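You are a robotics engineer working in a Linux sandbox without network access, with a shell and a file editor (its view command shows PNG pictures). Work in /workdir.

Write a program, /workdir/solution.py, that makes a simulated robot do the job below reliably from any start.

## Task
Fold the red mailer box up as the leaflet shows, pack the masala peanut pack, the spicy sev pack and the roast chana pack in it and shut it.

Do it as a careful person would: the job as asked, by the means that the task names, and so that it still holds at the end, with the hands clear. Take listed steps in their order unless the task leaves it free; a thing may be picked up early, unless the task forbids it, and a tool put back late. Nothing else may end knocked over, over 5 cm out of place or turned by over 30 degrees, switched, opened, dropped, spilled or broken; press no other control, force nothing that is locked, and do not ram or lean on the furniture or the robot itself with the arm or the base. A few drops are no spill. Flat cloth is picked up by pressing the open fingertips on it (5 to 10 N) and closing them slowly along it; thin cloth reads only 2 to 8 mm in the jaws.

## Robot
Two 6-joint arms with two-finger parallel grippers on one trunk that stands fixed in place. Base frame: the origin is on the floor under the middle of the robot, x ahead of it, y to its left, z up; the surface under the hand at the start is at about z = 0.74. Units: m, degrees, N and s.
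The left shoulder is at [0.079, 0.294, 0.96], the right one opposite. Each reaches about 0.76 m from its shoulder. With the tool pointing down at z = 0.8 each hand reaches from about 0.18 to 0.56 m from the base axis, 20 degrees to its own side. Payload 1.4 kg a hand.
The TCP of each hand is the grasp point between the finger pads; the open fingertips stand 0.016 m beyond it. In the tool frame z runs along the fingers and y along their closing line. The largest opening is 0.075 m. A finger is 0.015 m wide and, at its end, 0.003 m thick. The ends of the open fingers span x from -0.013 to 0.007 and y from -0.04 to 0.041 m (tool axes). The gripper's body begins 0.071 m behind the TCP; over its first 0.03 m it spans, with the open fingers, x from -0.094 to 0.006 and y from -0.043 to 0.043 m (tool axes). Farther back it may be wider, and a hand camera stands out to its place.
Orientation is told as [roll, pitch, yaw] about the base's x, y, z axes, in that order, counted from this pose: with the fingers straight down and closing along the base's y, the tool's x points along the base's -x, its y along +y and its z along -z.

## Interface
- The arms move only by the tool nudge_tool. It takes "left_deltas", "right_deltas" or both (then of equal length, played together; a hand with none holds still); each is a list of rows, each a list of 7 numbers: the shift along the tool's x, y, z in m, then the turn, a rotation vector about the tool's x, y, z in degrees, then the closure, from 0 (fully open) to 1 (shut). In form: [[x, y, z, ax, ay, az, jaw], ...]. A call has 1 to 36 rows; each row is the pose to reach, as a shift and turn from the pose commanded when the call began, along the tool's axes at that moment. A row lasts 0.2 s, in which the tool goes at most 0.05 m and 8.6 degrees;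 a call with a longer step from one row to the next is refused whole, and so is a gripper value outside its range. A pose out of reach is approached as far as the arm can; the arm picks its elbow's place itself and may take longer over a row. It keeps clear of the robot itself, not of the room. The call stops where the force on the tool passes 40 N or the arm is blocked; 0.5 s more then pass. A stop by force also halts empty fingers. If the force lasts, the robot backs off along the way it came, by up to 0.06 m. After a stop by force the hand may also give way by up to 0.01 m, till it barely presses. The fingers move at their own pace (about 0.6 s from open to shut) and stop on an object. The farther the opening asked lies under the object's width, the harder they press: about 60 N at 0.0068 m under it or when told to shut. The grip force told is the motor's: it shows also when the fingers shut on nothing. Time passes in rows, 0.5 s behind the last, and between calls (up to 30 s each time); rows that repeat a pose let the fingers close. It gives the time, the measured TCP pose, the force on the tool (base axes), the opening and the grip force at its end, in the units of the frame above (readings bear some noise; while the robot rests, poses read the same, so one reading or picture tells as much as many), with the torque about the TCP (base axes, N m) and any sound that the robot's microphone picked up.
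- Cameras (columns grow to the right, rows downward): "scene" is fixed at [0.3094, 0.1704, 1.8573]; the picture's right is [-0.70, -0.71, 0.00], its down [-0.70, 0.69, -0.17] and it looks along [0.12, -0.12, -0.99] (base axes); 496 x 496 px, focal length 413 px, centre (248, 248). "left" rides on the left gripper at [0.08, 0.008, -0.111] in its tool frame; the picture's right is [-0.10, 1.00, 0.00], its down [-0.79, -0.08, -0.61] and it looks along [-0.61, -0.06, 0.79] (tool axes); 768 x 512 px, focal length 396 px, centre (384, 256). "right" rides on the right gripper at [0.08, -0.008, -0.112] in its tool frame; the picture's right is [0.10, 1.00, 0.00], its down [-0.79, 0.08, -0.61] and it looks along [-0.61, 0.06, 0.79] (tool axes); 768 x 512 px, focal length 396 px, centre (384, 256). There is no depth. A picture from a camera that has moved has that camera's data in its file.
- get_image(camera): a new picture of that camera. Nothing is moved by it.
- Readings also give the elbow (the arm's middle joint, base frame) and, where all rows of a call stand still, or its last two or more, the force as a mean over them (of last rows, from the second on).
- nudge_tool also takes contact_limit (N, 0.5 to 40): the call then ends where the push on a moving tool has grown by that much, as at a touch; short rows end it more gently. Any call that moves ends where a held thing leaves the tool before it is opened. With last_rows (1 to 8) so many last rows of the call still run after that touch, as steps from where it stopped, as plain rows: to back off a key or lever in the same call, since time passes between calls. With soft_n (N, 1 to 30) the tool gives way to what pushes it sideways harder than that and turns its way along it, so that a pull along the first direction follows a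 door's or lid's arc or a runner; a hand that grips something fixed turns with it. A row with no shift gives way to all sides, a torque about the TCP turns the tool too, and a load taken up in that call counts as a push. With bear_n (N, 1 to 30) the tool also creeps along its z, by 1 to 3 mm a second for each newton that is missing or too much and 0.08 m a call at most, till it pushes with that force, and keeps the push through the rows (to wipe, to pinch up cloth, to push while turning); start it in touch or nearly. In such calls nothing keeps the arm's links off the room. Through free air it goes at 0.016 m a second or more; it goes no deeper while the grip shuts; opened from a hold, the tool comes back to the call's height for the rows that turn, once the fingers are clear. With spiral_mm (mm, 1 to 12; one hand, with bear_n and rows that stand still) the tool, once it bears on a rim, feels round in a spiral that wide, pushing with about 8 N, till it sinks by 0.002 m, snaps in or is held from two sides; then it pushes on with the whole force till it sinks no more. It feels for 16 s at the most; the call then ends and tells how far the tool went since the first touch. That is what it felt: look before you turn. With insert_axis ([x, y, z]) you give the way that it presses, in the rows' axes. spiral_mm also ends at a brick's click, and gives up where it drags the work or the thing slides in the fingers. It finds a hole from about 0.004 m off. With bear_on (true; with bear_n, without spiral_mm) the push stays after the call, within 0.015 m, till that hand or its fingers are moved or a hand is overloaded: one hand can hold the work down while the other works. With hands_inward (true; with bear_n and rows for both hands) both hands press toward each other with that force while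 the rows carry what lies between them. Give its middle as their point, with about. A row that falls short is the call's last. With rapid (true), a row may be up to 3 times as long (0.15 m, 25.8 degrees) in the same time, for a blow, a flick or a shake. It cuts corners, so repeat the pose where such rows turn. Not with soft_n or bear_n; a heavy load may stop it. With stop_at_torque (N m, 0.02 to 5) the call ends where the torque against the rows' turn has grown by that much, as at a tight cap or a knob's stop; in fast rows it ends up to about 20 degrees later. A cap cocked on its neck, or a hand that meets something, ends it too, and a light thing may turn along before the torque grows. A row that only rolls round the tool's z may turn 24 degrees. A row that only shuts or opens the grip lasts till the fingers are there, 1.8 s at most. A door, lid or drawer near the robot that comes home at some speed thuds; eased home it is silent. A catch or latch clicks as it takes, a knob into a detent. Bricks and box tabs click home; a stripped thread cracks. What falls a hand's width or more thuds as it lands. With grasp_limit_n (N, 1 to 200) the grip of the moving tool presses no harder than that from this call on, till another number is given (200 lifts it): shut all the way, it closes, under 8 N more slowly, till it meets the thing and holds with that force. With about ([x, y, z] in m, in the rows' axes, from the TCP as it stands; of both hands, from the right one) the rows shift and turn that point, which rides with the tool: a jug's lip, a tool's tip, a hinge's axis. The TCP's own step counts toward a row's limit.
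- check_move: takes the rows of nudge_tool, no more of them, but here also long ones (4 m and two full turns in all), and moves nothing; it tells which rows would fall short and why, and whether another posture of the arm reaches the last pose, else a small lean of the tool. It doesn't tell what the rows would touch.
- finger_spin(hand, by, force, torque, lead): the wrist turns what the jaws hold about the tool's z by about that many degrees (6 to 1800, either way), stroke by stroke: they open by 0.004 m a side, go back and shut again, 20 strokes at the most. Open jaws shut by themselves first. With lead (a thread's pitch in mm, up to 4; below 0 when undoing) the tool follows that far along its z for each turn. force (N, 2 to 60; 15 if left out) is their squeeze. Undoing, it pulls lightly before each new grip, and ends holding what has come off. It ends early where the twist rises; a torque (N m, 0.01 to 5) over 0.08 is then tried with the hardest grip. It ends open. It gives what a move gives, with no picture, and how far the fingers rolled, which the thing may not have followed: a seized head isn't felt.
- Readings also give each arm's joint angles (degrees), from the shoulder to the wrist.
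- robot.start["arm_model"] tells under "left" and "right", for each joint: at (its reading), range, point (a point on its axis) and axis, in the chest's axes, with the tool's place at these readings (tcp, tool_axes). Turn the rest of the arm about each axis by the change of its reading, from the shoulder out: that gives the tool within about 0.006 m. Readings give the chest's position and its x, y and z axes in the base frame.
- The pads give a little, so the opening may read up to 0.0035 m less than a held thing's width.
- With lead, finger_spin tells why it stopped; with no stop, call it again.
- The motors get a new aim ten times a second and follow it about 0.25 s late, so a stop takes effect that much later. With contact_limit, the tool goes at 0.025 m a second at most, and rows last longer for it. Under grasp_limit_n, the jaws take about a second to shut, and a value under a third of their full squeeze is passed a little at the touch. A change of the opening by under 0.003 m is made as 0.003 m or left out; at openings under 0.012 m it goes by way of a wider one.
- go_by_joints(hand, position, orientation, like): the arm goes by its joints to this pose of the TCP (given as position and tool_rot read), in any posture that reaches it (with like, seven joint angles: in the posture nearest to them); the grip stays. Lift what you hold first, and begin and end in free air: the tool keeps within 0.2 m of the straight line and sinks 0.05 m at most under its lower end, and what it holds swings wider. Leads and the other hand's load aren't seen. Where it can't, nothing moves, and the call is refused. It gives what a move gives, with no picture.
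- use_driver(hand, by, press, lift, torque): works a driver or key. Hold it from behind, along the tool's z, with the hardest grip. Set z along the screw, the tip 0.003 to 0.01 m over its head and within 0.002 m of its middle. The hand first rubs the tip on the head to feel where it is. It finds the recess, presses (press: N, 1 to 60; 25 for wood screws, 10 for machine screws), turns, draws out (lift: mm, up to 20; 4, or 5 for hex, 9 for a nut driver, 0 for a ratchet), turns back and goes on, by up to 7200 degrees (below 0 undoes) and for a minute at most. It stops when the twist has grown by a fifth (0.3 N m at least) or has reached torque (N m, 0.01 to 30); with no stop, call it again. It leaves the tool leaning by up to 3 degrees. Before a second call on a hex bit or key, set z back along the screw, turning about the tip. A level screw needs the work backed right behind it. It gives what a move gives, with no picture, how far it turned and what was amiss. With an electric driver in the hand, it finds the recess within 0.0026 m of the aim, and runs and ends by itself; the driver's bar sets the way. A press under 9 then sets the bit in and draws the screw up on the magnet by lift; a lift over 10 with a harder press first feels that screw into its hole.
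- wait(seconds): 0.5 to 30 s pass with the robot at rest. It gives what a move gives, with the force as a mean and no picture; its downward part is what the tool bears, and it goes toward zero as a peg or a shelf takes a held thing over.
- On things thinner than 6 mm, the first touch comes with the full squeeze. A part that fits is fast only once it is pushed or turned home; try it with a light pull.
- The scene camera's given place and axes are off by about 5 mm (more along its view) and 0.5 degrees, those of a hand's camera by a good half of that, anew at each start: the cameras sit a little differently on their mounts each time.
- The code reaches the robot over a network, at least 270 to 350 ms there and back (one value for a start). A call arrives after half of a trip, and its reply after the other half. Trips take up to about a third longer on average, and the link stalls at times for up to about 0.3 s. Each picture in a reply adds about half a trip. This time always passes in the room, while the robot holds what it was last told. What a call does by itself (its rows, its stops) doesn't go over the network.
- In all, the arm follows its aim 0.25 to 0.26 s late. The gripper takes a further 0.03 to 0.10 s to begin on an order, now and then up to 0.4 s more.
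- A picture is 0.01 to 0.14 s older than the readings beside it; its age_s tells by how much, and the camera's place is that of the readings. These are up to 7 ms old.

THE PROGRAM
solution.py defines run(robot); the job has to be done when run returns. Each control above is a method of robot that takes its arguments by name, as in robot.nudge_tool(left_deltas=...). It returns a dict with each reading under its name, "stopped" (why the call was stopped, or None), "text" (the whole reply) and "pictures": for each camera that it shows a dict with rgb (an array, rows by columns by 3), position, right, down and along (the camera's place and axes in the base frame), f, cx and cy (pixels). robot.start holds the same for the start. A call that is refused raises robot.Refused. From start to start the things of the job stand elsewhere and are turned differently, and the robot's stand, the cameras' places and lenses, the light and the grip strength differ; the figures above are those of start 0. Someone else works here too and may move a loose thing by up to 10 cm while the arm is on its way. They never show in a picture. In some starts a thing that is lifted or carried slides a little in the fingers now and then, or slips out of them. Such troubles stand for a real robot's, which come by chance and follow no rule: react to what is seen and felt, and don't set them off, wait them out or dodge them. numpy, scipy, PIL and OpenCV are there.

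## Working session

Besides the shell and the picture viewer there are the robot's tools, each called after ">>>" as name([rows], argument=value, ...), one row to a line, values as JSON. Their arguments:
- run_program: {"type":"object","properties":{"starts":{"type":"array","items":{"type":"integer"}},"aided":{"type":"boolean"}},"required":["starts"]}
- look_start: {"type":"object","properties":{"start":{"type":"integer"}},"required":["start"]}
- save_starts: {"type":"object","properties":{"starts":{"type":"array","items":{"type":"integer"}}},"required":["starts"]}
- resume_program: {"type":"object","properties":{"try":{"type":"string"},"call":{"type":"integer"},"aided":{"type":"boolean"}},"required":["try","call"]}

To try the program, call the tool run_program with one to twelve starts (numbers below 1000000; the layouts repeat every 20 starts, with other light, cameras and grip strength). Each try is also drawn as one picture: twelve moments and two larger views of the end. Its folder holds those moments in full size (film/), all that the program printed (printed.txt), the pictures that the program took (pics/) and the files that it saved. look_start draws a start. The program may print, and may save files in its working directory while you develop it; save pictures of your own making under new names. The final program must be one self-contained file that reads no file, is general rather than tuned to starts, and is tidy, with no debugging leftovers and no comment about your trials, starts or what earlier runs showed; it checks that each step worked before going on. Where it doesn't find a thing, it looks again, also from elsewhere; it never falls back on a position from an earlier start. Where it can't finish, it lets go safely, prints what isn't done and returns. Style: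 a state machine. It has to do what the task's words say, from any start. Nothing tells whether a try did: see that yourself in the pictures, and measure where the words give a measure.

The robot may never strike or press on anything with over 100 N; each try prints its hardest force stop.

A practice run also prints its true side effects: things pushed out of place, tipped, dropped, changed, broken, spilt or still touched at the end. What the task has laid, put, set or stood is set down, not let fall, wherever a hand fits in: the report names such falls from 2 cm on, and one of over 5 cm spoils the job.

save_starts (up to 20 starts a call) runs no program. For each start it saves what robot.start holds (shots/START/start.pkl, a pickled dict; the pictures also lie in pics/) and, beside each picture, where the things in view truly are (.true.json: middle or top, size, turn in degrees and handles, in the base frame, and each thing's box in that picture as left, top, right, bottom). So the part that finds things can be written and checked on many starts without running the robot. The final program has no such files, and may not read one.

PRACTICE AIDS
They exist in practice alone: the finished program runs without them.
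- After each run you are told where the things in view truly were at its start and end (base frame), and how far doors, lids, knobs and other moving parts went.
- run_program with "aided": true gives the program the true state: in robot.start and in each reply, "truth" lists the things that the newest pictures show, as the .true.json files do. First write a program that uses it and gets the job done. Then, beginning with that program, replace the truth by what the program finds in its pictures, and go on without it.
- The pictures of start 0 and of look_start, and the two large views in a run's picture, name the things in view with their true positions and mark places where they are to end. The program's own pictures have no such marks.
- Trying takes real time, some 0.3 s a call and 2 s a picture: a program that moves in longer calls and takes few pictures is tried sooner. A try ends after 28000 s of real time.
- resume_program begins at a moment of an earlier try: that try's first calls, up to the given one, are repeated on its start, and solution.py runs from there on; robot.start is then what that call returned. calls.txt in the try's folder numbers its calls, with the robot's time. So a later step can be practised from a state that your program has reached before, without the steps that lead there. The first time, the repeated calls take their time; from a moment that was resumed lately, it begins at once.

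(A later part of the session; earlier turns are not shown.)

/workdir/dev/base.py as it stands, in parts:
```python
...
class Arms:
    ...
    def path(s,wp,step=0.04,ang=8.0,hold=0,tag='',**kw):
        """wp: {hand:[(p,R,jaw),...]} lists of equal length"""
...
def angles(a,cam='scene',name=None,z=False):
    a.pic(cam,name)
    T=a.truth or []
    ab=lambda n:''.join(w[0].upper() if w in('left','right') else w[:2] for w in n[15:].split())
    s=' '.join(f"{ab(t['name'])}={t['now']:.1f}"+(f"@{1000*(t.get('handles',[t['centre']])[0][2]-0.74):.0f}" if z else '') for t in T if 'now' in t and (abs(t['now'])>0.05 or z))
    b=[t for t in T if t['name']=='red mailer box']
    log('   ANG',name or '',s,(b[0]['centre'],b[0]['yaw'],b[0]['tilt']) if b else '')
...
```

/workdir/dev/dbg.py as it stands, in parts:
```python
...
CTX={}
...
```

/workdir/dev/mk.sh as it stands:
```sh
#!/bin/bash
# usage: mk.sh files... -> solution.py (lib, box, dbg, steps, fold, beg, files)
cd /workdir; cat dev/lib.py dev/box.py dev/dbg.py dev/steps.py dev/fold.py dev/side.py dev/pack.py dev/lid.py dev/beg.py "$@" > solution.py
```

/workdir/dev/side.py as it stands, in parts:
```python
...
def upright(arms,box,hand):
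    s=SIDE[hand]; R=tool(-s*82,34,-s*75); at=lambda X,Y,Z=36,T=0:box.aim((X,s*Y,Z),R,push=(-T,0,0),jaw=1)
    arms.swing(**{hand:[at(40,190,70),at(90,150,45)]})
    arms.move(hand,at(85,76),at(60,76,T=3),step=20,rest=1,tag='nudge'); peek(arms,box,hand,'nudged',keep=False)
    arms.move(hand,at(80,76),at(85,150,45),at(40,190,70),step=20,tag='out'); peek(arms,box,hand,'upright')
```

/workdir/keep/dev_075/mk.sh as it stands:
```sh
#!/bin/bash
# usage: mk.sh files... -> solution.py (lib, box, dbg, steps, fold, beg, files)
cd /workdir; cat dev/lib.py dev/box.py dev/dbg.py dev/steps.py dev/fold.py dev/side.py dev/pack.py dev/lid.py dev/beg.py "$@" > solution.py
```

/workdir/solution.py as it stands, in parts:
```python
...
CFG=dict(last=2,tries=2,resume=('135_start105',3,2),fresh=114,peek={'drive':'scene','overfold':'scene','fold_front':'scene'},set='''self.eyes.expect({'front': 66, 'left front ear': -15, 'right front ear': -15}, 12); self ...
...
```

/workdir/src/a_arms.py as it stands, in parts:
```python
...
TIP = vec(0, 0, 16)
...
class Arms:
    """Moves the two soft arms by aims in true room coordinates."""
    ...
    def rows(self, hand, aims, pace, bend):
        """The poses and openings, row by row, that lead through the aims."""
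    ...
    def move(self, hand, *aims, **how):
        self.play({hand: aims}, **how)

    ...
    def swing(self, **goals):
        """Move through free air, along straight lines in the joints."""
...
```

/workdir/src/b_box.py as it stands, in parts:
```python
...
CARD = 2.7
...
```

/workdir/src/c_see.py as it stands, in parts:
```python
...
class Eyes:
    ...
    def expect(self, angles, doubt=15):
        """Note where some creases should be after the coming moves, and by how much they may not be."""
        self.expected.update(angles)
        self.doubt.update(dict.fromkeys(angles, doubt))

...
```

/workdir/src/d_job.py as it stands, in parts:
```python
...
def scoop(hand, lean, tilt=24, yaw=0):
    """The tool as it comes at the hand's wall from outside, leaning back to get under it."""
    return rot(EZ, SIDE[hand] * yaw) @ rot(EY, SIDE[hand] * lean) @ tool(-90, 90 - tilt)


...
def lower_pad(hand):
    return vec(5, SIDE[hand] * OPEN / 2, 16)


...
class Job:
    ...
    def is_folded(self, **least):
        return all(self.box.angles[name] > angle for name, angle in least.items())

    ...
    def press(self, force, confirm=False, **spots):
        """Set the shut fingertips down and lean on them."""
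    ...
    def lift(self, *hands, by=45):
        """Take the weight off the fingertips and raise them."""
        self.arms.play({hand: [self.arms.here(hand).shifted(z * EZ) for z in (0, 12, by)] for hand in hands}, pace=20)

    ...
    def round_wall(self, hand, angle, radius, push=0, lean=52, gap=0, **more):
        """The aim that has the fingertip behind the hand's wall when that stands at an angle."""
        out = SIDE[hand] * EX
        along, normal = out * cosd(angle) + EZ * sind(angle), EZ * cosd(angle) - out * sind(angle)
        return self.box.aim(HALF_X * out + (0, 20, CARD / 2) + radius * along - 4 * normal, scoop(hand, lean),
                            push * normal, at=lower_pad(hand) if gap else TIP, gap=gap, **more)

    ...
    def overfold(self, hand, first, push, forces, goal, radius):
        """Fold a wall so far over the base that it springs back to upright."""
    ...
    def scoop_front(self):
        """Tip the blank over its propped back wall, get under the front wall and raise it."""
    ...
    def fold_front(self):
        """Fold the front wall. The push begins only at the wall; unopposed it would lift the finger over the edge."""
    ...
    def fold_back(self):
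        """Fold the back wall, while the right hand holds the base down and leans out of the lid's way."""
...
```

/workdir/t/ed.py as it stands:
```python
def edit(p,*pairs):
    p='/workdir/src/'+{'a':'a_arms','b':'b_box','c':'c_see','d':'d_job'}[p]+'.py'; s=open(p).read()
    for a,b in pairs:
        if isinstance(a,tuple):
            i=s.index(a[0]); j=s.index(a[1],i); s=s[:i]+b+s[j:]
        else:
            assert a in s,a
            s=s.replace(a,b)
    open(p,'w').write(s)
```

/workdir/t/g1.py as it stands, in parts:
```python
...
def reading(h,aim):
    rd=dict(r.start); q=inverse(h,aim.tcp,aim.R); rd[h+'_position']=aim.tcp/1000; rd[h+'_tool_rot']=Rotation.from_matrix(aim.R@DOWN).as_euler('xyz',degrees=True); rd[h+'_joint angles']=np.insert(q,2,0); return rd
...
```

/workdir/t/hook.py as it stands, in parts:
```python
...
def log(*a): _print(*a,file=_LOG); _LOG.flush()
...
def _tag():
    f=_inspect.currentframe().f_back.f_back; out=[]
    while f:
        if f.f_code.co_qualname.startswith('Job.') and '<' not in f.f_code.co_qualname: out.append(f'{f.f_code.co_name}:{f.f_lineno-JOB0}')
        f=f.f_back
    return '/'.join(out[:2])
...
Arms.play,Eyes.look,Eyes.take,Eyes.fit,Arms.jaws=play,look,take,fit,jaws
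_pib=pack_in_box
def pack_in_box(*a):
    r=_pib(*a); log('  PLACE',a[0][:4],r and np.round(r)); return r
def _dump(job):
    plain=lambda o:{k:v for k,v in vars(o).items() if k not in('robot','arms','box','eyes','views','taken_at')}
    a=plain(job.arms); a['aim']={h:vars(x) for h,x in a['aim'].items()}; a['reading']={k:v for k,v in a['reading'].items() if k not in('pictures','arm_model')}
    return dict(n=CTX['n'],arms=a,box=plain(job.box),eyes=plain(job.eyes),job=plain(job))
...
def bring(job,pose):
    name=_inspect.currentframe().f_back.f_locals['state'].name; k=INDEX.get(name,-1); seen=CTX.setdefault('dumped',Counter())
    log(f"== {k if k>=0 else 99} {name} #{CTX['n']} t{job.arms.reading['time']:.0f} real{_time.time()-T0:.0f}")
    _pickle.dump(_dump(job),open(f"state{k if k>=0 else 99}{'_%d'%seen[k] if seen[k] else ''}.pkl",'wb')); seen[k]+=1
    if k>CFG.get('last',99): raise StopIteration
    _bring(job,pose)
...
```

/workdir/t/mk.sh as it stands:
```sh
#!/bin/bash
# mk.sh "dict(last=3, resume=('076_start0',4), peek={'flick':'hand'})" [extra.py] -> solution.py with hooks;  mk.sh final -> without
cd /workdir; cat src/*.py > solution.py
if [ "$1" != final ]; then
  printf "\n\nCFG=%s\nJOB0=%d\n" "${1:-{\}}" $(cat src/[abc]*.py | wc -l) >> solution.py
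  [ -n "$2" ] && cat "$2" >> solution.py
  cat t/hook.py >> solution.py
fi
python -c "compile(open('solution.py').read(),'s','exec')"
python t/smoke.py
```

>>> resume_program(try="134_start105", call=114, aided=true)

```text
start 105: the program ran to its end; ended at 300 s after 54 calls; force stops 0; side effects: none; picture: runs/138_start105/film.png
truly, at the start (base frame, m): red mailer box middle [0.392, 0.181, 0.741], turned -56.0 degrees; masala peanut pack middle [0.332, -0.187, 0.757], turned -105.0 degrees; red mailer box inside top [0.396, 0.183, 0.743], turned -56.0 degrees; spicy sev pack middle [0.407, -0.203, 0.757], turned -102.0 degrees; roast chana pack middle [0.481, -0.218, 0.757], turned -99.0 degrees; red mailer box front wall middle [0.319, 0.132, 0.741], turned to 0.0 degrees (shut 90.0, open 0.0); pack tray middle [0.407, -0.203, 0.747], turned -102.0 degrees; red mailer box right front ear middle [0.384, 0.037, 0.741], turned to -0.0 degrees (shut 90.0, open 0.0); red mailer box right outer wall middle [0.463, 0.076, 0.741], turned to -0.0 degrees (shut 90.0, open 0.0); red mailer box left front ear middle [0.256, 0.228, 0.741], turned to -0.0 degrees (shut 90.0, open 0.0); red mailer box right wall top middle [0.483, 0.047, 0.741], turned to 0.0 degrees (shut 90.0, open 0.0); red mailer box left outer wall middle [0.322, 0.286, 0.741], turned to -0.0 degrees (shut 90.0, open 0.0); red mailer box back wall middle [0.467, 0.231, 0.741], turned to -0.0 degrees (shut 90.0, open 0.0); red mailer box right inner wall middle [0.502, 0.017, 0.741], turned to 0.0 degrees (shut 90.0, open 0.0); red mailer box right back ear middle [0.529, 0.134, 0.741], turned to 0.0 degrees (shut 90.0, open 0.0); red mailer box left wall top middle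 [0.302, 0.315, 0.741], turned to 0.0 degrees (shut 90.0, open 0.0)
truly, at the end (base frame, m): red mailer box middle [0.398, 0.097, 0.753], turned -6.0 degrees; masala peanut pack middle [0.332, -0.187, 0.757], turned -105.0 degrees; red mailer box inside top [0.399, 0.101, 0.754], turned -6.0 degrees; spicy sev pack middle [0.407, -0.203, 0.757], turned -102.0 degrees; roast chana pack middle [0.481, -0.218, 0.757], turned -99.0 degrees; red mailer box tuck flap middle [0.426, 0.354, 0.757], turned to 1.2 degrees (shut 90.0, open 0.0); pack tray middle [0.407, -0.203, 0.747], turned -102.0 degrees; red mailer box lid middle [0.417, 0.271, 0.748], turned to 6.5 degrees (shut 90.0, open 0.0); red mailer box left lid wing middle [0.312, 0.283, 0.748], turned to 0.1 degrees (shut 90.0, open 0.0); red mailer box right lid wing middle [0.523, 0.26, 0.748], turned to 0.1 degrees (shut 90.0, open 0.0); red mailer box left front ear middle [0.283, 0.046, 0.798], turned to -40.2 degrees (shut 90.0, open 0.0); red mailer box front wall middle [0.393, 0.05, 0.795], turned to 93.7 degrees (shut 90.0, open 0.0); red mailer box back wall middle [0.408, 0.185, 0.742], turned to 11.2 degrees (shut 90.0, open 0.0); red mailer box left back ear middle [0.293, 0.195, 0.742], turned to 0.1 degrees (shut 90.0, open 0.0); red mailer box right front ear middle [0.5, 0.023, 0.798], turned to -40.2 degrees (shut 90.0, open 0.0); red mailer box right back ear middle [0.522, 0.171, 0.742], turned to 0.1 degrees (shut 90.0, open 0.0)
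truly, parts that move: red mailer box front wall turns from 90 (shut) to 0 (open) degrees: 0 at the start, 0 to 161.2 on the way, 93.7 at the end; red mailer box right front ear turns from 90 (shut) to 0 (open) degrees: -0 at the start, -77.9 to -0 on the way, -40.2 at the end; red mailer box right outer wall turns from 90 (shut) to 0 (open) degrees: -0 at the start, -0 to 0.1 on the way, 0 at the end; red mailer box left front ear turns from 90 (shut) to 0 (open) degrees: -0 at the start, -77.9 to -0 on the way, -40.2 at the end; red mailer box right wall top turns from 90 (shut) to 0 (open) degrees: 0 at the start, 0 to 0 on the way, -0 at the end; red mailer box left outer wall turns from 90 (shut) to 0 (open) degrees: -0 at the start, -0 to 0.2 on the way, 0.2 at the end; red mailer box back wall turns from 90 (shut) to 0 (open) degrees: -0 at the start, -0 to 11.5 on the way, 11.2 at the end; red mailer box right inner wall turns from 90 (shut) to 0 (open) degrees: 0 at the start, 0 to 0 on the way, 0 at the end
```

```bash
cd /workdir && grep "^==\|SEE\|^L\|overfold\|!\|PRINT\|^m.* fold_front" runs/138_start105/log.txt | cut -c1-150
```

```text
L #120 inspect:138 slr 0.93 [402  99  84] d[5.5 0.1 0.2] tilt12.0 front72 Lfe-25 Rfe-25(-23)
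== 2 fold the front wall #120 t223 real7
L #123 confirm:141/press:153 sl 0.94 [403 100  84] d[5.5 0.7 0.1] tilt12.0 
m #128 fold_front:421 r at[-76  22  43] e[-2  2 -2] w0
  SEE #129 fold_front:421 [397.  97.  84.   0.] front76 back11 Lfe-23 lid7 Rfe-23 
m #130 drive:316/overfold:328 r at[-20  28  49] e[9 8 3] w0
  SEE #131 drive:316/overfold:328 [397.  97.  84.   0.] front86 back11 Lfe-23 lid7 Rfe-23 
m #132 overfold:330/fold_front:423 r at[-12  36  37] e[10 16 -3] w0
  SEE #133 overfold:330/fold_front:423 [397.  97.  84.   0.] back11 front87 Lfe-23 lid7 Rfe-23 
m #134 overfold:330/fold_front:423 r at[ 2 34 31] e[16 14  1] w0
  SEE #135 overfold:330/fold_front:423 [397.  97.  84.   0.] back11 front103 Lfe-23 lid7 Rfe-23 
m #136 overfold:333/fold_front:423 r at[-129   21   82] e[ 1  1 -1] w0
  SEE #137 overfold:333/fold_front:423 [397.  97.  84.   0.] back11 front76 Lfe-23 lid7 Rfe-23 
L #142 inspect:138 slr 0.92 [403  98  84] d[5.7 0.3 0.2] tilt12.0 front77 Lfe-26(-23) Rfe-26(-23)
== 2 fold the front wall #142 t259 real49
L #145 confirm:141/press:153 sl 0.97 [403  99  84] d[5.7 1.  0.1] tilt12.0 
m #150 fold_front:421 r at[-73  21  43] e[-2  1 -3] w0
  SEE #151 fold_front:421 [398.  96.  84.   0.] front76 back11 Lfe-23 lid7 Rfe-23 
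m #152 drive:316/overfold:328 r at[-17  22  56] e[12  2 10] w0
  SEE #153 drive:316/overfold:328 [398.  96.  84.   0.] front129 back11 Lfe-23 lid7 Rfe-23 
m #154 overfold:330/fold_front:423 r at[-10  27  45] e[13  7  4] w0
  SEE #155 overfold:330/fold_front:423 [398.  96.  84.   0.] front140 back11 Lfe-23 Rfe-23 lid7 
m #156 overfold:330/fold_front:423 r at[-6 29 35] e[10  9  1] w0
  SEE #157 overfold:330/fold_front:423 [398.  96.  84.   0.] front150 back11 Lfe-43 Rfe-43 lid7 
m #158 overfold:330/fold_front:423 r at[-3 28 26] e[ 9  8 -1] w0
  SEE #159 overfold:330/fold_front:423 [398.  96.  84.   0.] front159 back11 Lfe-71 Rfe-71 lid7 
m #160 overfold:330/fold_front:423 r at[-3 29 22] e[ 6  9 -1] w0
  SEE #161 overfold:330/fold_front:423 [398.  96.  84.   0.] front161 back11 Lfe-78 Rfe-78 lid7 
m #162 overfold:333/fold_front:423 r at[-129   19   82] e[ 1 -1 -1] w0
  SEE #163 overfold:333/fold_front:423 [398.  96.  84.   0.] back11 front94 Lfe-40 lid7 Rfe-40 
L #168 inspect:138 slr 0.95 [404  98  84] d[5.5 0.8 0.3] tilt11.0 front94 Lfe-42 Rfe-42(-40)
== 3 fold the back wall #168 t299 real97
```

```bash
cd /workdir && python - <<'E'
import sys; sys.path.insert(0,'t')
from ed import edit
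edit('d',
("""    def overfold(self, hand, first, push, forces, goal, radius):
        \"\"\"Fold a wall so far over the base that it springs back to upright.\"\"\"
        def aim(angle, push, radius=52):
""","""    def overfold(self, hand, first, push, forces, goal, radii):
        \"\"\"Fold a wall so far over the base that it springs back to upright: sweep it over, then press it down.\"\"\"
        def aim(angle, push, radius=radii[0]):
"""),
("force, radius), pace=10)","force, radii[1]), pace=10)"),
("163, 59)","163, (52, 59))"),
(("    def fold_front(self):","    def fold_back(self):"),'''    def fold_front(self):
        """Fold the front wall. One that stands already gives way easily; a full push would slide over its edge."""
        arms, box = self.arms, self.box
        if self.is_folded(front=25):
            push, radii = np.interp(box.angles['front'], (35, 65), (5, 1.5)), (45, 50)
            self.press(24, True, left=box.aim((20, 10, CARD), scoop('left', 36, 15)))
            self.eyes.expect({'front': 86, 'left front ear': -25, 'right front ear': -25})
            arms.swing(right=[self.round_wall('right', 25, 130)])
        else:
            push, radii = self.scoop_front() - 1, (52, 52)
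        arms.move('right', self.round_wall('right', 24, 95, lean=48), self.round_wall('right', 22, 58, lean=50))
        self.overfold('right', 25, push, (10, 13, 16, 19, 22, 25), 154, radii)
        self.lift('left', by=90)

'''),
("""    def round_wall(self, hand, angle, radius, push=0, lean=52, gap=0, **more):""","""    def round_wall(self, hand, angle, radius, push=0, lean=52, gap=0):"""),
("at=lower_pad(hand) if gap else TIP, gap=gap, **more)","at=lower_pad(hand) if gap else TIP, gap=gap)"))
E
t/mk.sh "dict(last=2,tries=2,resume=('135_start105',3,2),fresh=114,peek={'drive':'scene','overfold':'scene'},set='''self.eyes.expect({'front': 66, 'left front ear': -15, 'right front ear': -15}, 12); self.inspect(slip=15)''')"
```

```text
smoke ok
```

>>> resume_program(try="134_start105", call=114, aided=true)

```text
start 105: the program ran to its end; ended at 261 s after 29 calls; force stops 0; side effects: none; picture: runs/139_start105/film.png
truly, at the start (base frame, m): red mailer box middle [0.392, 0.181, 0.741], turned -56.0 degrees; masala peanut pack middle [0.332, -0.187, 0.757], turned -105.0 degrees; red mailer box inside top [0.396, 0.183, 0.743], turned -56.0 degrees; spicy sev pack middle [0.407, -0.203, 0.757], turned -102.0 degrees; roast chana pack middle [0.481, -0.218, 0.757], turned -99.0 degrees; red mailer box front wall middle [0.319, 0.132, 0.741], turned to 0.0 degrees (shut 90.0, open 0.0); pack tray middle [0.407, -0.203, 0.747], turned -102.0 degrees; red mailer box right front ear middle [0.384, 0.037, 0.741], turned to -0.0 degrees (shut 90.0, open 0.0); red mailer box right outer wall middle [0.463, 0.076, 0.741], turned to -0.0 degrees (shut 90.0, open 0.0); red mailer box left front ear middle [0.256, 0.228, 0.741], turned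 to -0.0 degrees (shut 90.0, open 0.0); red mailer box right wall top middle [0.483, 0.047, 0.741], turned to 0.0 degrees (shut 90.0, open 0.0); red mailer box left outer wall middle [0.322, 0.286, 0.741], turned to -0.0 degrees (shut 90.0, open 0.0); red mailer box back wall middle [0.467, 0.231, 0.741], turned to -0.0 degrees (shut 90.0, open 0.0); red mailer box right inner wall middle [0.502, 0.017, 0.741], turned to 0.0 degrees (shut 90.0, open 0.0); red mailer box right back ear middle [0.529, 0.134, 0.741], turned to 0.0 degrees (shut 90.0, open 0.0); red mailer box left wall top middle [0.302, 0.315, 0.741], turned to 0.0 degrees (shut 90.0, open 0.0)
truly, at the end (base frame, m): red mailer box middle [0.397, 0.098, 0.753], turned -6.0 degrees; masala peanut pack middle [0.332, -0.187, 0.757], turned -105.0 degrees; red mailer box inside top [0.398, 0.102, 0.754], turned -6.0 degrees; spicy sev pack middle [0.407, -0.203, 0.757], turned -102.0 degrees; roast chana pack middle [0.481, -0.218, 0.757], turned -99.0 degrees; red mailer box tuck flap middle [0.426, 0.354, 0.758], turned to 1.2 degrees (shut 90.0, open 0.0); pack tray middle [0.407, -0.203, 0.747], turned -102.0 degrees; red mailer box lid middle [0.416, 0.272, 0.748], turned to 6.7 degrees (shut 90.0, open 0.0); red mailer box left lid wing middle [0.311, 0.284, 0.748], turned to 0.1 degrees (shut 90.0, open 0.0); red mailer box right lid wing middle [0.522, 0.26, 0.748], turned to 0.1 degrees (shut 90.0, open 0.0); red mailer box left front ear middle [0.28, 0.047, 0.798], turned to -34.4 degrees (shut 90.0, open 0.0); red mailer box front wall middle [0.392, 0.049, 0.796], turned to 90.0 degrees (shut 90.0, open 0.0); red mailer box back wall middle [0.407, 0.185, 0.742], turned to 11.3 degrees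 (shut 90.0, open 0.0); red mailer box left back ear middle [0.292, 0.197, 0.742], turned to 0.1 degrees (shut 90.0, open 0.0); red mailer box right front ear middle [0.5, 0.023, 0.798], turned to -34.4 degrees (shut 90.0, open 0.0); red mailer box right back ear middle [0.521, 0.171, 0.742], turned to 0.1 degrees (shut 90.0, open 0.0)
truly, parts that move: red mailer box front wall turns from 90 (shut) to 0 (open) degrees: 0 at the start, 0 to 158.6 on the way, 90 at the end; red mailer box right front ear turns from 90 (shut) to 0 (open) degrees: -0 at the start, -69.5 to -0 on the way, -34.4 at the end; red mailer box right outer wall turns from 90 (shut) to 0 (open) degrees: -0 at the start, -0 to 0.1 on the way, 0 at the end; red mailer box left front ear turns from 90 (shut) to 0 (open) degrees: -0 at the start, -69.5 to -0 on the way, -34.4 at the end; red mailer box right wall top turns from 90 (shut) to 0 (open) degrees: 0 at the start, 0 to 0 on the way, -0 at the end; red mailer box left outer wall turns from 90 (shut) to 0 (open) degrees: -0 at the start, -0 to 0.2 on the way, 0.2 at the end; red mailer box back wall turns from 90 (shut) to 0 (open) degrees: -0 at the start, -0 to 11.5 on the way, 11.3 at the end; red mailer box right inner wall turns from 90 (shut) to 0 (open) degrees: 0 at the start, 0 to 0 on the way, 0 at the end
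```

```bash
cd /workdir && grep "^==\|SEE\|^L\|overfold\|!\|PRINT\|^m.* fold_front" runs/139_start105/log.txt | cut -c1-110
```

```text
L #120 inspect:138 slr 0.93 [402  99  84] d[5.4 0.1 0.1] tilt12.0 front72 Lfe-25(-23) Rfe-25(-23)
== 2 fold the front wall #120 t223 real8
L #123 confirm:141/press:153 sl 0.94 [402 100  84] d[5.5 0.7 0.1] tilt12.0 
m #128 fold_front:421 r at[-114   23   20] e[-2  3  1] w0
m #129 drive:316/overfold:328 r at[-40  22  37] e[-6  2 -4] w0
  SEE #130 drive:316/overfold:328 [397.  97.  84.   0.] front121 back11 Lfe-23 lid7 Rfe-23 
m #131 overfold:330/fold_front:422 r at[-26  29  37] e[ 4  9 -7] w0
  SEE #132 overfold:330/fold_front:422 [397.  97.  84.   0.] front135 back11 Lfe-23 lid7 Rfe-23 
m #133 overfold:330/fold_front:422 r at[-20  30  30] e[ 0 10 -7] w0
  SEE #134 overfold:330/fold_front:422 [397.  97.  84.   0.] front147 back11 Lfe-34 Rfe-34 lid7 
m #135 overfold:330/fold_front:422 r at[-17  30  21] e[-2 10 -8] w0
  SEE #136 overfold:330/fold_front:422 [397.  97.  84.   0.] front159 back11 Lfe-70 Rfe-70 lid7 
m #137 overfold:333/fold_front:422 r at[-129   19   83] e[ 1 -1  0] w0
  SEE #138 overfold:333/fold_front:422 [397.  97.  84.   0.] back11 front90 Lfe-34 lid7 Rfe-34 
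L #143 inspect:138 slr 0.91 [402  98  84] d[5.4 0.5 0.1] tilt11.0 front89 Lfe-35 Rfe-22(-34)~9
== 3 fold the back wall #143 t260 real58
```

```bash
cd /workdir && python - <<'E'
s=open('t/hook.py').read()
s=s.replace("_pib=pack_in_box\n","""_nudge=Arms.nudge
def nudge(self,rows,**o):
    inj=CFG.get('inject'); n=min(map(len,rows.values()))
    if inj and n>1:
        rng=CTX.setdefault('rng',np.random.default_rng(int(abs(sum(self.reading['left_joint angles']))*977)+inj.get('seed',0))); hit=CTX.setdefault('hit',set())
        push=max(np.linalg.norm(self.aim[h].push) for h in rows); st=CTX.get('state')
        if st not in hit and st!='back off' and inj.get('first',0)<=CTX.get('k',0) and rng.random()<(inj['p'] if push>=11.5 else inj.get('q',0) if push>0 else 0):
            hit.add(st); k=int(rng.integers(1,n+1)); r=_nudge(self,{h:p[:k] for h,p in rows.items()},**o); log('  INJECT',CTX['n'],_tag(),f'row {k}/{n} push {push:.0f}')
            return r or 'injected stop'
    return _nudge(self,rows,**o)
Arms.nudge=nudge
_pib=pack_in_box
""")
s=s.replace("seen=CTX.setdefault('dumped',Counter())","seen=CTX.setdefault('dumped',Counter()); CTX['state']=name; CTX['k']=k")
s=s.replace("    _pickle.dump(_dump(job),open(","    _pickle.dump(_dump(job),open(")
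open('t/hook.py','w').write(s)
E
cat > t/inj.sh <<'E'
#!/bin/bash
# inj.sh RUN : state sequence with injections and troubles
for d in /workdir/runs/$1_start*; do echo "${d##*/}: $(grep -a '^==\|INJECT\|PRINT\|^END\|^STOP\|Error' $d/log.txt | sed -E 's/^== ([0-9]+) .*/\1/; s/^ *INJECT ([0-9]+) ([^ ]*) .*/<#\1 \2>/; /injected stop/d; s/^ *PRINT (Trouble while trying to [^:]*: )?(.{0,60}).*/"\2"/' | tr '\n' ' ')"; done
E
chmod +x t/inj.sh; t/mk.sh "dict(inject=dict(p=0.12))"; cp -r src keep/src_140
```

```text
smoke ok
```

>>> run_program(starts=[206,207,208,209,210,211], aided=true)

```text
start 206: the program ran to its end; ended at 1279 s after 677 calls; force stops 0; side effects: none; picture: runs/140_start206/film.png
truly, at the start (base frame, m): red mailer box middle [0.41, 0.153, 0.741], turned -103.0 degrees; masala peanut pack middle [0.377, -0.155, 0.757], turned -93.0 degrees; red mailer box inside top [0.414, 0.152, 0.743], turned -103.0 degrees; spicy sev pack middle [0.453, -0.156, 0.757], turned -90.0 degrees; roast chana pack middle [0.529, -0.156, 0.757], turned -87.0 degrees; red mailer box right front ear middle [0.299, 0.06, 0.741], turned to -0.0 degrees (shut 90.0, open 0.0); red mailer box front wall middle [0.324, 0.172, 0.741], turned to 0.0 degrees (shut 90.0, open 0.0); red mailer box right outer wall middle [0.382, 0.03, 0.741], turned to -0.0 degrees (shut 90.0, open 0.0); red mailer box right wall top middle [0.374, -0.005, 0.741], turned to 0.0 degrees (shut 90.0, open 0.0); red mailer box right inner wall middle [0.367, -0.04, 0.741], turned to 0.0 degrees (shut 90.0, open 0.0); red mailer box left front ear middle [0.35, 0.284, 0.741], turned to -0.0 degrees (shut 90.0, open 0.0); red mailer box right back ear middle [0.47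, 0.021, 0.741], turned to 0.0 degrees (shut 90.0, open 0.0); red mailer box back wall middle [0.497, 0.133, 0.741], turned to -0.0 degrees (shut 90.0, open 0.0); red mailer box left outer wall middle [0.438, 0.275, 0.741], turned to -0.0 degrees (shut 90.0, open 0.0); red mailer box left wall top middle [0.446, 0.31, 0.741], turned to 0.0 degrees (shut 90.0, open 0.0); red mailer box left back ear middle [0.521, 0.245, 0.741], turned to 0.0 degrees (shut 90.0, open 0.0)
truly, at the end (base frame, m): red mailer box middle [0.416, 0.075, 0.741], turned -66.0 degrees; pack tray middle [0.453, -0.156, 0.747], turned -90.0 degrees; red mailer box right wall top middle [0.453, -0.007, 0.807], turned to 80.8 degrees (shut 90.0, open 0.0); red mailer box right outer wall middle [0.455, -0.01, 0.774], turned to 89.6 degrees (shut 90.0, open 0.0); red mailer box right inner wall middle [0.452, -0.004, 0.776], turned to 98.5 degrees (shut 90.0, open 0.0); red mailer box left wall top middle [0.379, 0.157, 0.807], turned to 83.2 degrees (shut 90.0, open 0.0); red mailer box front wall middle [0.364, 0.052, 0.774], turned to 89.2 degrees (shut 90.0, open 0.0); red mailer box tuck flap middle [0.367, 0.053, 0.773], turned to 88.4 degrees (shut 90.0, open 0.0); red mailer box left outer wall middle [0.378, 0.16, 0.774], turned to 89.6 degrees (shut 90.0, open 0.0); red mailer box lid middle [0.417, 0.075, 0.804], turned to 91.2 degrees (shut 90.0, open 0.0); red mailer box left inner wall middle [0.381, 0.154, 0.775], turned to 96.1 degrees (shut 90.0, open 0.0); red mailer box back wall middle [0.467, 0.098, 0.774], turned to 91.1 degrees (shut 90.0, open 0.0)
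truly, parts that move: red mailer box right front ear turns from 90 (shut) to 0 (open) degrees: -0 at the start, -44 to 168.4 on the way, 89.5 at the end; red mailer box front wall turns from 90 (shut) to 0 (open) degrees: 0 at the start, 0 to 151.7 on the way, 89.2 at the end; red mailer box right outer wall turns from 90 (shut) to 0 (open) degrees: -0 at the start, -0 to 90.4 on the way, 89.6 at the end; red mailer box right wall top turns from 90 (shut) to 0 (open) degrees: 0 at the start, 0 to 98.2 on the way, 80.8 at the end; red mailer box right inner wall turns from 90 (shut) to 0 (open) degrees: 0 at the start, 0 to 111.8 on the way, 98.5 at the end; red mailer box left front ear turns from 90 (shut) to 0 (open) degrees: -0 at the start, -44 to 168.7 on the way, 89.5 at the end; red mailer box right back ear turns from 90 (shut) to 0 (open) degrees: 0 at the start, -78.9 to 166.2 on the way, 89.5 at the end; red mailer box back wall turns from 90 (shut) to 0 (open) degrees: -0 at the start, -0 to 161.5 on the way, 91.1 at the end
Trouble while trying to prop the lid up: injected stop
Trouble while trying to fold the back wall: injected stop
Trouble while trying to close the left side: injected stop
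Trouble while trying to close the right side: injected stop
Trouble while trying to fold the left wing: injected stop
Trouble while trying to shut the lid: injected stop
The box is folded, packed and shut.

start 207: the program ran to its end; ended at 1050 s after 561 calls; force stops 0; side effects: none; picture: runs/140_start207/film.png
truly, at the start (base frame, m): red mailer box middle [0.391, 0.178, 0.741], turned -72.0 degrees; masala peanut pack middle [0.331, -0.153, 0.757], turned -117.0 degrees; red mailer box inside top [0.395, 0.18, 0.743], turned -72.0 degrees; spicy sev pack middle [0.401, -0.184, 0.757], turned -114.0 degrees; roast chana pack middle [0.47, -0.215, 0.757], turned -111.0 degrees; red mailer box front wall middle [0.306, 0.151, 0.741], turned to 0.0 degrees (shut 90.0, open 0.0); red mailer box right front ear middle [0.343, 0.042, 0.741], turned to -0.0 degrees (shut 90.0, open 0.0); red mailer box left front ear middle [0.272, 0.261, 0.741], turned to -0.0 degrees (shut 90.0, open 0.0); red mailer box right outer wall middle [0.43, 0.059, 0.741], turned to -0.0 degrees (shut 90.0, open 0.0); red mailer box right wall top middle [0.441, 0.024, 0.741], turned to 0.0 degrees (shut 90.0, open 0.0); red mailer box left outer wall middle [0.352, 0.298, 0.741], turned to -0.0 degrees (shut 90.0, open 0.0); red mailer box back wall middle [0.476, 0.206, 0.741], turned to -0.0 degrees (shut 90.0, open 0.0); red mailer box right inner wall middle [0.451, -0.009, 0.741], turned to 0.0 degrees (shut 90.0, open 0.0); red mailer box left wall top middle [0.341, 0.333, 0.741], turned to 0.0 degrees (shut 90.0, open 0.0); red mailer box right back ear middle [0.51, 0.096, 0.741], turned to 0.0 degrees (shut 90.0, open 0.0); red mailer box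 left back ear middle [0.439, 0.315, 0.741], turned to 0.0 degrees (shut 90.0, open 0.0)
truly, at the end (base frame, m): red mailer box middle [0.402, 0.069, 0.741], turned -63.0 degrees; pack tray middle [0.401, -0.184, 0.747], turned -114.0 degrees; red mailer box right wall top middle [0.443, -0.012, 0.807], turned to 81.1 degrees (shut 90.0, open 0.0); red mailer box right outer wall middle [0.444, -0.015, 0.774], turned to 89.6 degrees (shut 90.0, open 0.0); red mailer box right inner wall middle [0.441, -0.008, 0.776], turned to 98.2 degrees (shut 90.0, open 0.0); red mailer box right lid wing middle [0.439, -0.002, 0.78], turned to 94.6 degrees (shut 90.0, open 0.0); red mailer box front wall middle [0.352, 0.043, 0.774], turned to 89.2 degrees (shut 90.0, open 0.0); red mailer box tuck flap middle [0.354, 0.045, 0.773], turned to 88.4 degrees (shut 90.0, open 0.0); red mailer box left wall top middle [0.362, 0.149, 0.807], turned to 81.2 degrees (shut 90.0, open 0.0); red mailer box lid middle [0.403, 0.069, 0.804], turned to 91.2 degrees (shut 90.0, open 0.0); red mailer box left outer wall middle [0.361, 0.152, 0.774], turned to 89.6 degrees (shut 90.0, open 0.0); red mailer box left inner wall middle [0.364, 0.146, 0.776], turned to 98.1 degrees (shut 90.0, open 0.0); red mailer box left lid wing middle [0.367, 0.143, 0.78], turned to 90.0 degrees (shut 90.0, open 0.0); red mailer box back wall middle [0.452, 0.094, 0.774], turned to 91.1 degrees (shut 90.0, open 0.0)
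truly, parts that move: red mailer box front wall turns from 90 (shut) to 0 (open) degrees: 0 at the start, -0.2 to 160.9 on the way, 89.2 at the end; red mailer box right front ear turns from 90 (shut) to 0 (open) degrees: -0 at the start, -76.8 to 168.3 on the way, 89.5 at the end; red mailer box left front ear turns from 90 (shut) to 0 (open) degrees: -0 at the start, -76.8 to 166 on the way, 89.5 at the end; red mailer box right outer wall turns from 90 (shut) to 0 (open) degrees: -0 at the start, -0 to 90.4 on the way, 89.6 at the end; red mailer box right wall top turns from 90 (shut) to 0 (open) degrees: 0 at the start, 0 to 98.2 on the way, 81.1 at the end; red mailer box left outer wall turns from 90 (shut) to 0 (open) degrees: -0 at the start, -0 to 90.4 on the way, 89.6 at the end; red mailer box back wall turns from 90 (shut) to 0 (open) degrees: -0 at the start, -0 to 160.5 on the way, 91.1 at the end; red mailer box right inner wall turns from 90 (shut) to 0 (open) degrees: 0 at the start, 0 to 107 on the way, 98.2 at the end
Trouble while trying to fold the back wall: injected stop
Trouble while trying to fold the tuck flap: injected stop
The box is folded, packed and shut.

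start 208: the program ran to its end; ended at 1000 s after 515 calls; force stops 0; side effects: none; picture: runs/140_start208/film.png
truly, at the start (base frame, m): red mailer box middle [0.362, 0.205, 0.741], turned -72.0 degrees; masala peanut pack middle [0.357, -0.185, 0.757], turned -97.0 degrees; red mailer box inside top [0.366, 0.207, 0.743], turned -72.0 degrees; spicy sev pack middle [0.433, -0.19, 0.757], turned -94.0 degrees; roast chana pack middle [0.509, -0.195, 0.757], turned -91.0 degrees; pack tray middle [0.433, -0.19, 0.747], turned -94.0 degrees; red mailer box right front ear middle [0.314, 0.069, 0.741], turned to -0.0 degrees (shut 90.0, open 0.0); red mailer box front wall middle [0.277, 0.178, 0.741], turned to 0.0 degrees (shut 90.0, open 0.0); red mailer box right outer wall middle [0.401, 0.086, 0.741], turned to -0.0 degrees (shut 90.0, open 0.0); red mailer box right wall top middle [0.412, 0.052, 0.741], turned to 0.0 degrees (shut 90.0, open 0.0); red mailer box right inner wall middle [0.423, 0.018, 0.741], turned to 0.0 degrees (shut 90.0, open 0.0); red mailer box right back ear middle [0.481, 0.124, 0.741], turned to 0.0 degrees (shut 90.0, open 0.0); red mailer box back wall middle [0.446, 0.233, 0.741], turned to -0.0 degrees (shut 90.0, open 0.0); red mailer box left front ear middle [0.243, 0.287, 0.741], turned to -0.0 degrees (shut 90.0, open 0.0); red mailer box left outer wall middle [0.322, 0.325, 0.741], turned to -0.0 degrees (shut 90.0, open 0.0); red mailer box left wall top middle [0.311, 0.359, 0.741], turned to 0.0 degrees (shut 90.0, open 0.0)
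truly, at the end (base frame, m): red mailer box middle [0.426, 0.072, 0.741], turned -63.0 degrees; pack tray middle [0.433, -0.19, 0.747], turned -94.0 degrees; red mailer box right wall top middle [0.466, -0.009, 0.807], turned to 81.0 degrees (shut 90.0, open 0.0); red mailer box right outer wall middle [0.468, -0.012, 0.774], turned to 89.6 degrees (shut 90.0, open 0.0); red mailer box right inner wall middle [0.465, -0.005, 0.776], turned to 98.3 degrees (shut 90.0, open 0.0); red mailer box right lid wing middle [0.463, 0.001, 0.78], turned to 93.7 degrees (shut 90.0, open 0.0); red mailer box front wall middle [0.375, 0.046, 0.774], turned to 89.2 degrees (shut 90.0, open 0.0); red mailer box tuck flap middle [0.378, 0.048, 0.773], turned to 88.4 degrees (shut 90.0, open 0.0); red mailer box left wall top middle [0.385, 0.152, 0.807], turned to 80.8 degrees (shut 90.0, open 0.0); red mailer box lid middle [0.426, 0.072, 0.804], turned to 91.2 degrees (shut 90.0, open 0.0); red mailer box left outer wall middle [0.383, 0.155, 0.774], turned to 89.6 degrees (shut 90.0, open 0.0); red mailer box left inner wall middle [0.387, 0.149, 0.776], turned to 98.5 degrees (shut 90.0, open 0.0); red mailer box left lid wing middle [0.39, 0.144, 0.78], turned to 93.5 degrees (shut 90.0, open 0.0); red mailer box back wall middle [0.475, 0.097, 0.774], turned to 91.1 degrees (shut 90.0, open 0.0)
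truly, parts that move: red mailer box right front ear turns from 90 (shut) to 0 (open) degrees: -0 at the start, -76.6 to 166.6 on the way, 89.5 at the end; red mailer box front wall turns from 90 (shut) to 0 (open) degrees: 0 at the start, -0.2 to 160.9 on the way, 89.2 at the end; red mailer box right outer wall turns from 90 (shut) to 0 (open) degrees: -0 at the start, -0 to 90.4 on the way, 89.6 at the end; red mailer box right wall top turns from 90 (shut) to 0 (open) degrees: 0 at the start, 0 to 98.1 on the way, 81 at the end; red mailer box right inner wall turns from 90 (shut) to 0 (open) degrees: 0 at the start, 0 to 109.3 on the way, 98.3 at the end; red mailer box right back ear turns from 90 (shut) to 0 (open) degrees: 0 at the start, -74.5 to 170.7 on the way, 89.5 at the end; red mailer box back wall turns from 90 (shut) to 0 (open) degrees: -0 at the start, -0 to 160.2 on the way, 91.1 at the end; red mailer box left front ear turns from 90 (shut) to 0 (open) degrees: -0 at the start, -76.6 to 165.4 on the way, 89.5 at the end
Trouble while trying to fold the front wall: injected stop
Trouble while trying to close the left side: injected stop
The box is folded, packed and shut.

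start 209: the program ran to its end; ended at 982 s after 514 calls; force stops 0; side effects: none; picture: runs/140_start209/film.png
truly, at the start (base frame, m): red mailer box middle [0.394, 0.195, 0.741], turned -77.0 degrees; masala peanut pack middle [0.349, -0.173, 0.757], turned -79.0 degrees; red mailer box inside top [0.398, 0.196, 0.743], turned -77.0 degrees; spicy sev pack middle [0.422, -0.155, 0.757], turned -76.0 degrees; roast chana pack middle [0.496, -0.136, 0.757], turned -73.0 degrees; red mailer box front wall middle [0.307, 0.176, 0.741], turned to 0.0 degrees (shut 90.0, open 0.0); red mailer box right front ear middle [0.334, 0.064, 0.741], turned to -0.0 degrees (shut 90.0, open 0.0); red mailer box right outer wall middle [0.422, 0.072, 0.741], turned to -0.0 degrees (shut 90.0, open 0.0); red mailer box left front ear middle [0.283, 0.288, 0.741], turned to -0.0 degrees (shut 90.0, open 0.0); red mailer box right wall top middle [0.43, 0.037, 0.741], turned to 0.0 degrees (shut 90.0, open 0.0); red mailer box right inner wall middle [0.437, 0.003, 0.741], turned to 0.0 degrees (shut 90.0, open 0.0); red mailer box left outer wall middle [0.366, 0.318, 0.741], turned to -0.0 degrees (shut 90.0, open 0.0); red mailer box back wall middle [0.481, 0.215, 0.741], turned to -0.0 degrees (shut 90.0, open 0.0); red mailer box right back ear middle [0.505, 0.102, 0.741], turned to 0.0 degrees (shut 90.0, open 0.0); red mailer box left wall top middle [0.358, 0.353, 0.741], turned to 0.0 degrees (shut 90.0, open 0.0); red mailer box left back ear middle [0.454, 0.327, 0.741], turned to 0.0 degrees (shut 90.0, open 0.0)
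truly, at the end (base frame, m): red mailer box middle [0.424, 0.062, 0.741], turned -64.0 degrees; pack tray middle [0.423, -0.155, 0.747], turned -76.0 degrees; red mailer box right wall top middle [0.464, -0.019, 0.807], turned to 81.0 degrees (shut 90.0, open 0.0); red mailer box right outer wall middle [0.466, -0.022, 0.774], turned to 89.6 degrees (shut 90.0, open 0.0); red mailer box right inner wall middle [0.463, -0.015, 0.776], turned to 98.3 degrees (shut 90.0, open 0.0); red mailer box right lid wing middle [0.461, -0.01, 0.78], turned to 92.8 degrees (shut 90.0, open 0.0); red mailer box front wall middle [0.373, 0.037, 0.774], turned to 89.2 degrees (shut 90.0, open 0.0); red mailer box tuck flap middle [0.376, 0.038, 0.773], turned to 88.4 degrees (shut 90.0, open 0.0); red mailer box lid middle [0.424, 0.062, 0.804], turned to 91.2 degrees (shut 90.0, open 0.0); red mailer box left wall top middle [0.384, 0.143, 0.807], turned to 81.4 degrees (shut 90.0, open 0.0); red mailer box left outer wall middle [0.383, 0.146, 0.774], turned to 89.6 degrees (shut 90.0, open 0.0); red mailer box left inner wall middle [0.386, 0.139, 0.776], turned to 97.9 degrees (shut 90.0, open 0.0); red mailer box back wall middle [0.474, 0.087, 0.774], turned to 91.1 degrees (shut 90.0, open 0.0)
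truly, parts that move: red mailer box front wall turns from 90 (shut) to 0 (open) degrees: 0 at the start, 0 to 150.8 on the way, 89.2 at the end; red mailer box right front ear turns from 90 (shut) to 0 (open) degrees: -0 at the start, -41.1 to 163.8 on the way, 89.5 at the end; red mailer box right outer wall turns from 90 (shut) to 0 (open) degrees: -0 at the start, -0 to 90.4 on the way, 89.6 at the end; red mailer box left front ear turns from 90 (shut) to 0 (open) degrees: -0 at the start, -41.1 to 167.2 on the way, 89.5 at the end; red mailer box right wall top turns from 90 (shut) to 0 (open) degrees: 0 at the start, 0 to 98.6 on the way, 81 at the end; red mailer box right inner wall turns from 90 (shut) to 0 (open) degrees: 0 at the start, 0 to 107.1 on the way, 98.3 at the end; red mailer box left outer wall turns from 90 (shut) to 0 (open) degrees: -0 at the start, -0 to 90.4 on the way, 89.6 at the end; red mailer box back wall turns from 90 (shut) to 0 (open) degrees: -0 at the start, -0 to 160.7 on the way, 91.1 at the end
Trouble while trying to prop the lid up: injected stop
Trouble while trying to fold the back wall: injected stop
Trouble while trying to close the left side: injected stop
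The box is folded, packed and shut.

start 210: the program ran to its end; ended at 1029 s after 569 calls; force stops 0; side effects: none; picture: runs/140_start210/film.png
truly, at the start (base frame, m): red mailer box middle [0.404, 0.214, 0.741], turned -123.0 degrees; masala peanut pack middle [0.332, -0.206, 0.757], turned -82.0 degrees; red mailer box inside top [0.407, 0.212, 0.743], turned -123.0 degrees; spicy sev pack middle [0.407, -0.191, 0.757], turned -79.0 degrees; roast chana pack middle [0.481, -0.176, 0.757], turned -76.0 degrees; red mailer box right outer wall middle [0.335, 0.108, 0.741], turned to -0.0 degrees (shut 90.0, open 0.0); red mailer box right front ear middle [0.267, 0.166, 0.741], turned to -0.0 degrees (shut 90.0, open 0.0); red mailer box right wall top middle [0.315, 0.078, 0.741], turned to 0.0 degrees (shut 90.0, open 0.0); red mailer box right inner wall middle [0.296, 0.049, 0.741], turned to 0.0 degrees (shut 90.0, open 0.0); red mailer box right back ear middle [0.414, 0.07, 0.741], turned to 0.0 degrees (shut 90.0, open 0.0); red mailer box front wall middle [0.329, 0.262, 0.741], turned to 0.0 degrees (shut 90.0, open 0.0); red mailer box back wall middle [0.478, 0.165, 0.741], turned to -0.0 degrees (shut 90.0, open 0.0); red mailer box right lid wing middle [0.493, 0.029, 0.741], turned to 0.0 degrees (shut 90.0, open 0.0); red mailer box left front ear middle [0.393, 0.358, 0.741], turned to -0.0 degrees (shut 90.0, open 0.0); red mailer box lid middle [0.551, 0.117, 0.741], turned to -0.0 degrees (shut 90.0, open 0.0); red mailer box left outer wall middle [0.472, 0.319, 0.741], turned to -0.0 degrees (shut 90.0, open 0.0)
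truly, at the end (base frame, m): red mailer box middle [0.42, 0.058, 0.741], turned -65.0 degrees; pack tray middle [0.407, -0.191, 0.747], turned -79.0 degrees; red mailer box right wall top middle [0.458, -0.024, 0.807], turned to 81.3 degrees (shut 90.0, open 0.0); red mailer box right outer wall middle [0.459, -0.027, 0.774], turned to 89.6 degrees (shut 90.0, open 0.0); red mailer box right inner wall middle [0.457, -0.02, 0.776], turned to 98.0 degrees (shut 90.0, open 0.0); red mailer box right lid wing middle [0.455, -0.014, 0.78], turned to 95.0 degrees (shut 90.0, open 0.0); red mailer box front wall middle [0.369, 0.034, 0.774], turned to 89.2 degrees (shut 90.0, open 0.0); red mailer box tuck flap middle [0.371, 0.036, 0.773], turned to 88.4 degrees (shut 90.0, open 0.0); red mailer box left wall top middle [0.383, 0.14, 0.807], turned to 80.8 degrees (shut 90.0, open 0.0); red mailer box lid middle [0.421, 0.058, 0.804], turned to 91.2 degrees (shut 90.0, open 0.0); red mailer box left outer wall middle [0.381, 0.143, 0.774], turned to 89.6 degrees (shut 90.0, open 0.0); red mailer box left inner wall middle [0.384, 0.137, 0.776], turned to 98.5 degrees (shut 90.0, open 0.0); red mailer box left lid wing middle [0.388, 0.131, 0.78], turned to 95.0 degrees (shut 90.0, open 0.0); red mailer box back wall middle [0.471, 0.081, 0.774], turned to 91.1 degrees (shut 90.0, open 0.0)
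truly, parts that move: red mailer box right outer wall turns from 90 (shut) to 0 (open) degrees: -0 at the start, -0.1 to 90.4 on the way, 89.6 at the end; red mailer box right front ear turns from 90 (shut) to 0 (open) degrees: -0 at the start, -26.9 to 167.1 on the way, 89.5 at the end; red mailer box right wall top turns from 90 (shut) to 0 (open) degrees: 0 at the start, 0 to 98.3 on the way, 81.3 at the end; red mailer box right inner wall turns from 90 (shut) to 0 (open) degrees: 0 at the start, 0 to 106.1 on the way, 98 at the end; red mailer box right back ear turns from 90 (shut) to 0 (open) degrees: 0 at the start, -74.8 to 166.3 on the way, 89.5 at the end; red mailer box front wall turns from 90 (shut) to 0 (open) degrees: 0 at the start, -0.2 to 146.5 on the way, 89.2 at the end; red mailer box back wall turns from 90 (shut) to 0 (open) degrees: -0 at the start, -0 to 160.3 on the way, 91.1 at the end; red mailer box right lid wing turns from 90 (shut) to 0 (open) degrees: 0 at the start, 0 to 169 on the way, 95 at the end
Trouble while trying to prop the lid up: injected stop
Trouble while trying to fold the front wall: injected stop
Trouble while trying to fold the right wing: injected stop
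The box is folded, packed and shut.

start 211: the program ran to its end; ended at 1093 s after 586 calls; force stops 0; side effects: none; picture: runs/140_start211/film.png
truly, at the start (base frame, m): red mailer box middle [0.419, 0.224, 0.741], turned -64.0 degrees; masala peanut pack middle [0.362, -0.146, 0.757], turned -105.0 degrees; red mailer box inside top [0.423, 0.225, 0.743], turned -64.0 degrees; spicy sev pack middle [0.436, -0.162, 0.757], turned -102.0 degrees; roast chana pack middle [0.51, -0.178, 0.757], turned -99.0 degrees; red mailer box front wall middle [0.34, 0.185, 0.741], turned to 0.0 degrees (shut 90.0, open 0.0); red mailer box left front ear middle [0.29, 0.288, 0.741], turned to -0.0 degrees (shut 90.0, open 0.0); red mailer box right front ear middle [0.391, 0.082, 0.741], turned to -0.0 degrees (shut 90.0, open 0.0); red mailer box left outer wall middle [0.364, 0.337, 0.741], turned to -0.0 degrees (shut 90.0, open 0.0); red mailer box right outer wall middle [0.475, 0.111, 0.741], turned to -0.0 degrees (shut 90.0, open 0.0); red mailer box left wall top middle [0.348, 0.369, 0.741], turned to 0.0 degrees (shut 90.0, open 0.0); red mailer box right wall top middle [0.491, 0.078, 0.741], turned to 0.0 degrees (shut 90.0, open 0.0); red mailer box back wall middle [0.499, 0.263, 0.741], turned to -0.0 degrees (shut 90.0, open 0.0); red mailer box left inner wall middle [0.332, 0.401, 0.741], turned to 0.0 degrees (shut 90.0, open 0.0); red mailer box right inner wall middle [0.506, 0.047, 0.741], turned to 0.0 degrees (shut 90.0, open 0.0); red mailer box left back ear middle [0.447, 0.366, 0.741], turned to 0.0 degrees (shut 90.0, open 0.0)
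truly, at the end (base frame, m): red mailer box middle [0.414, 0.073, 0.741], turned -66.0 degrees; pack tray middle [0.436, -0.162, 0.747], turned -102.0 degrees; red mailer box right wall top middle [0.45, -0.01, 0.807], turned to 80.5 degrees (shut 90.0, open 0.0); red mailer box right outer wall middle [0.452, -0.013, 0.774], turned to 89.6 degrees (shut 90.0, open 0.0); red mailer box right inner wall middle [0.449, -0.006, 0.776], turned to 98.8 degrees (shut 90.0, open 0.0); red mailer box left wall top middle [0.377, 0.155, 0.807], turned to 82.4 degrees (shut 90.0, open 0.0); red mailer box front wall middle [0.362, 0.05, 0.774], turned to 89.2 degrees (shut 90.0, open 0.0); red mailer box tuck flap middle [0.365, 0.051, 0.773], turned to 88.4 degrees (shut 90.0, open 0.0); red mailer box left outer wall middle [0.376, 0.158, 0.774], turned to 89.6 degrees (shut 90.0, open 0.0); red mailer box lid middle [0.414, 0.073, 0.804], turned to 91.2 degrees (shut 90.0, open 0.0); red mailer box left inner wall middle [0.379, 0.152, 0.775], turned to 96.9 degrees (shut 90.0, open 0.0); red mailer box left lid wing middle [0.382, 0.148, 0.78], turned to 90.3 degrees (shut 90.0, open 0.0); red mailer box back wall middle [0.465, 0.095, 0.774], turned to 91.1 degrees (shut 90.0, open 0.0)
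truly, parts that move: red mailer box front wall turns from 90 (shut) to 0 (open) degrees: 0 at the start, 0 to 146.4 on the way, 89.2 at the end; red mailer box left front ear turns from 90 (shut) to 0 (open) degrees: -0 at the start, -26.7 to 168.7 on the way, 89.5 at the end; red mailer box right front ear turns from 90 (shut) to 0 (open) degrees: -0 at the start, -26.7 to 168.1 on the way, 89.5 at the end; red mailer box left outer wall turns from 90 (shut) to 0 (open) degrees: -0 at the start, -0.1 to 90.4 on the way, 89.6 at the end; red mailer box right outer wall turns from 90 (shut) to 0 (open) degrees: -0 at the start, -0 to 90.4 on the way, 89.6 at the end; red mailer box left wall top turns from 90 (shut) to 0 (open) degrees: 0 at the start, 0 to 98 on the way, 82.4 at the end; red mailer box right wall top turns from 90 (shut) to 0 (open) degrees: 0 at the start, 0 to 98.6 on the way, 80.5 at the end; red mailer box back wall turns from 90 (shut) to 0 (open) degrees: -0 at the start, -0 to 161.1 on the way, 91.1 at the end
Trouble while trying to prop the lid up: injected stop
Trouble while trying to fold the front wall: injected stop
Trouble while trying to fold the back wall: injected stop
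Trouble while trying to close the left side: injected stop
Trouble while trying to shut the lid: injected stop
The box is folded, packed and shut.
```

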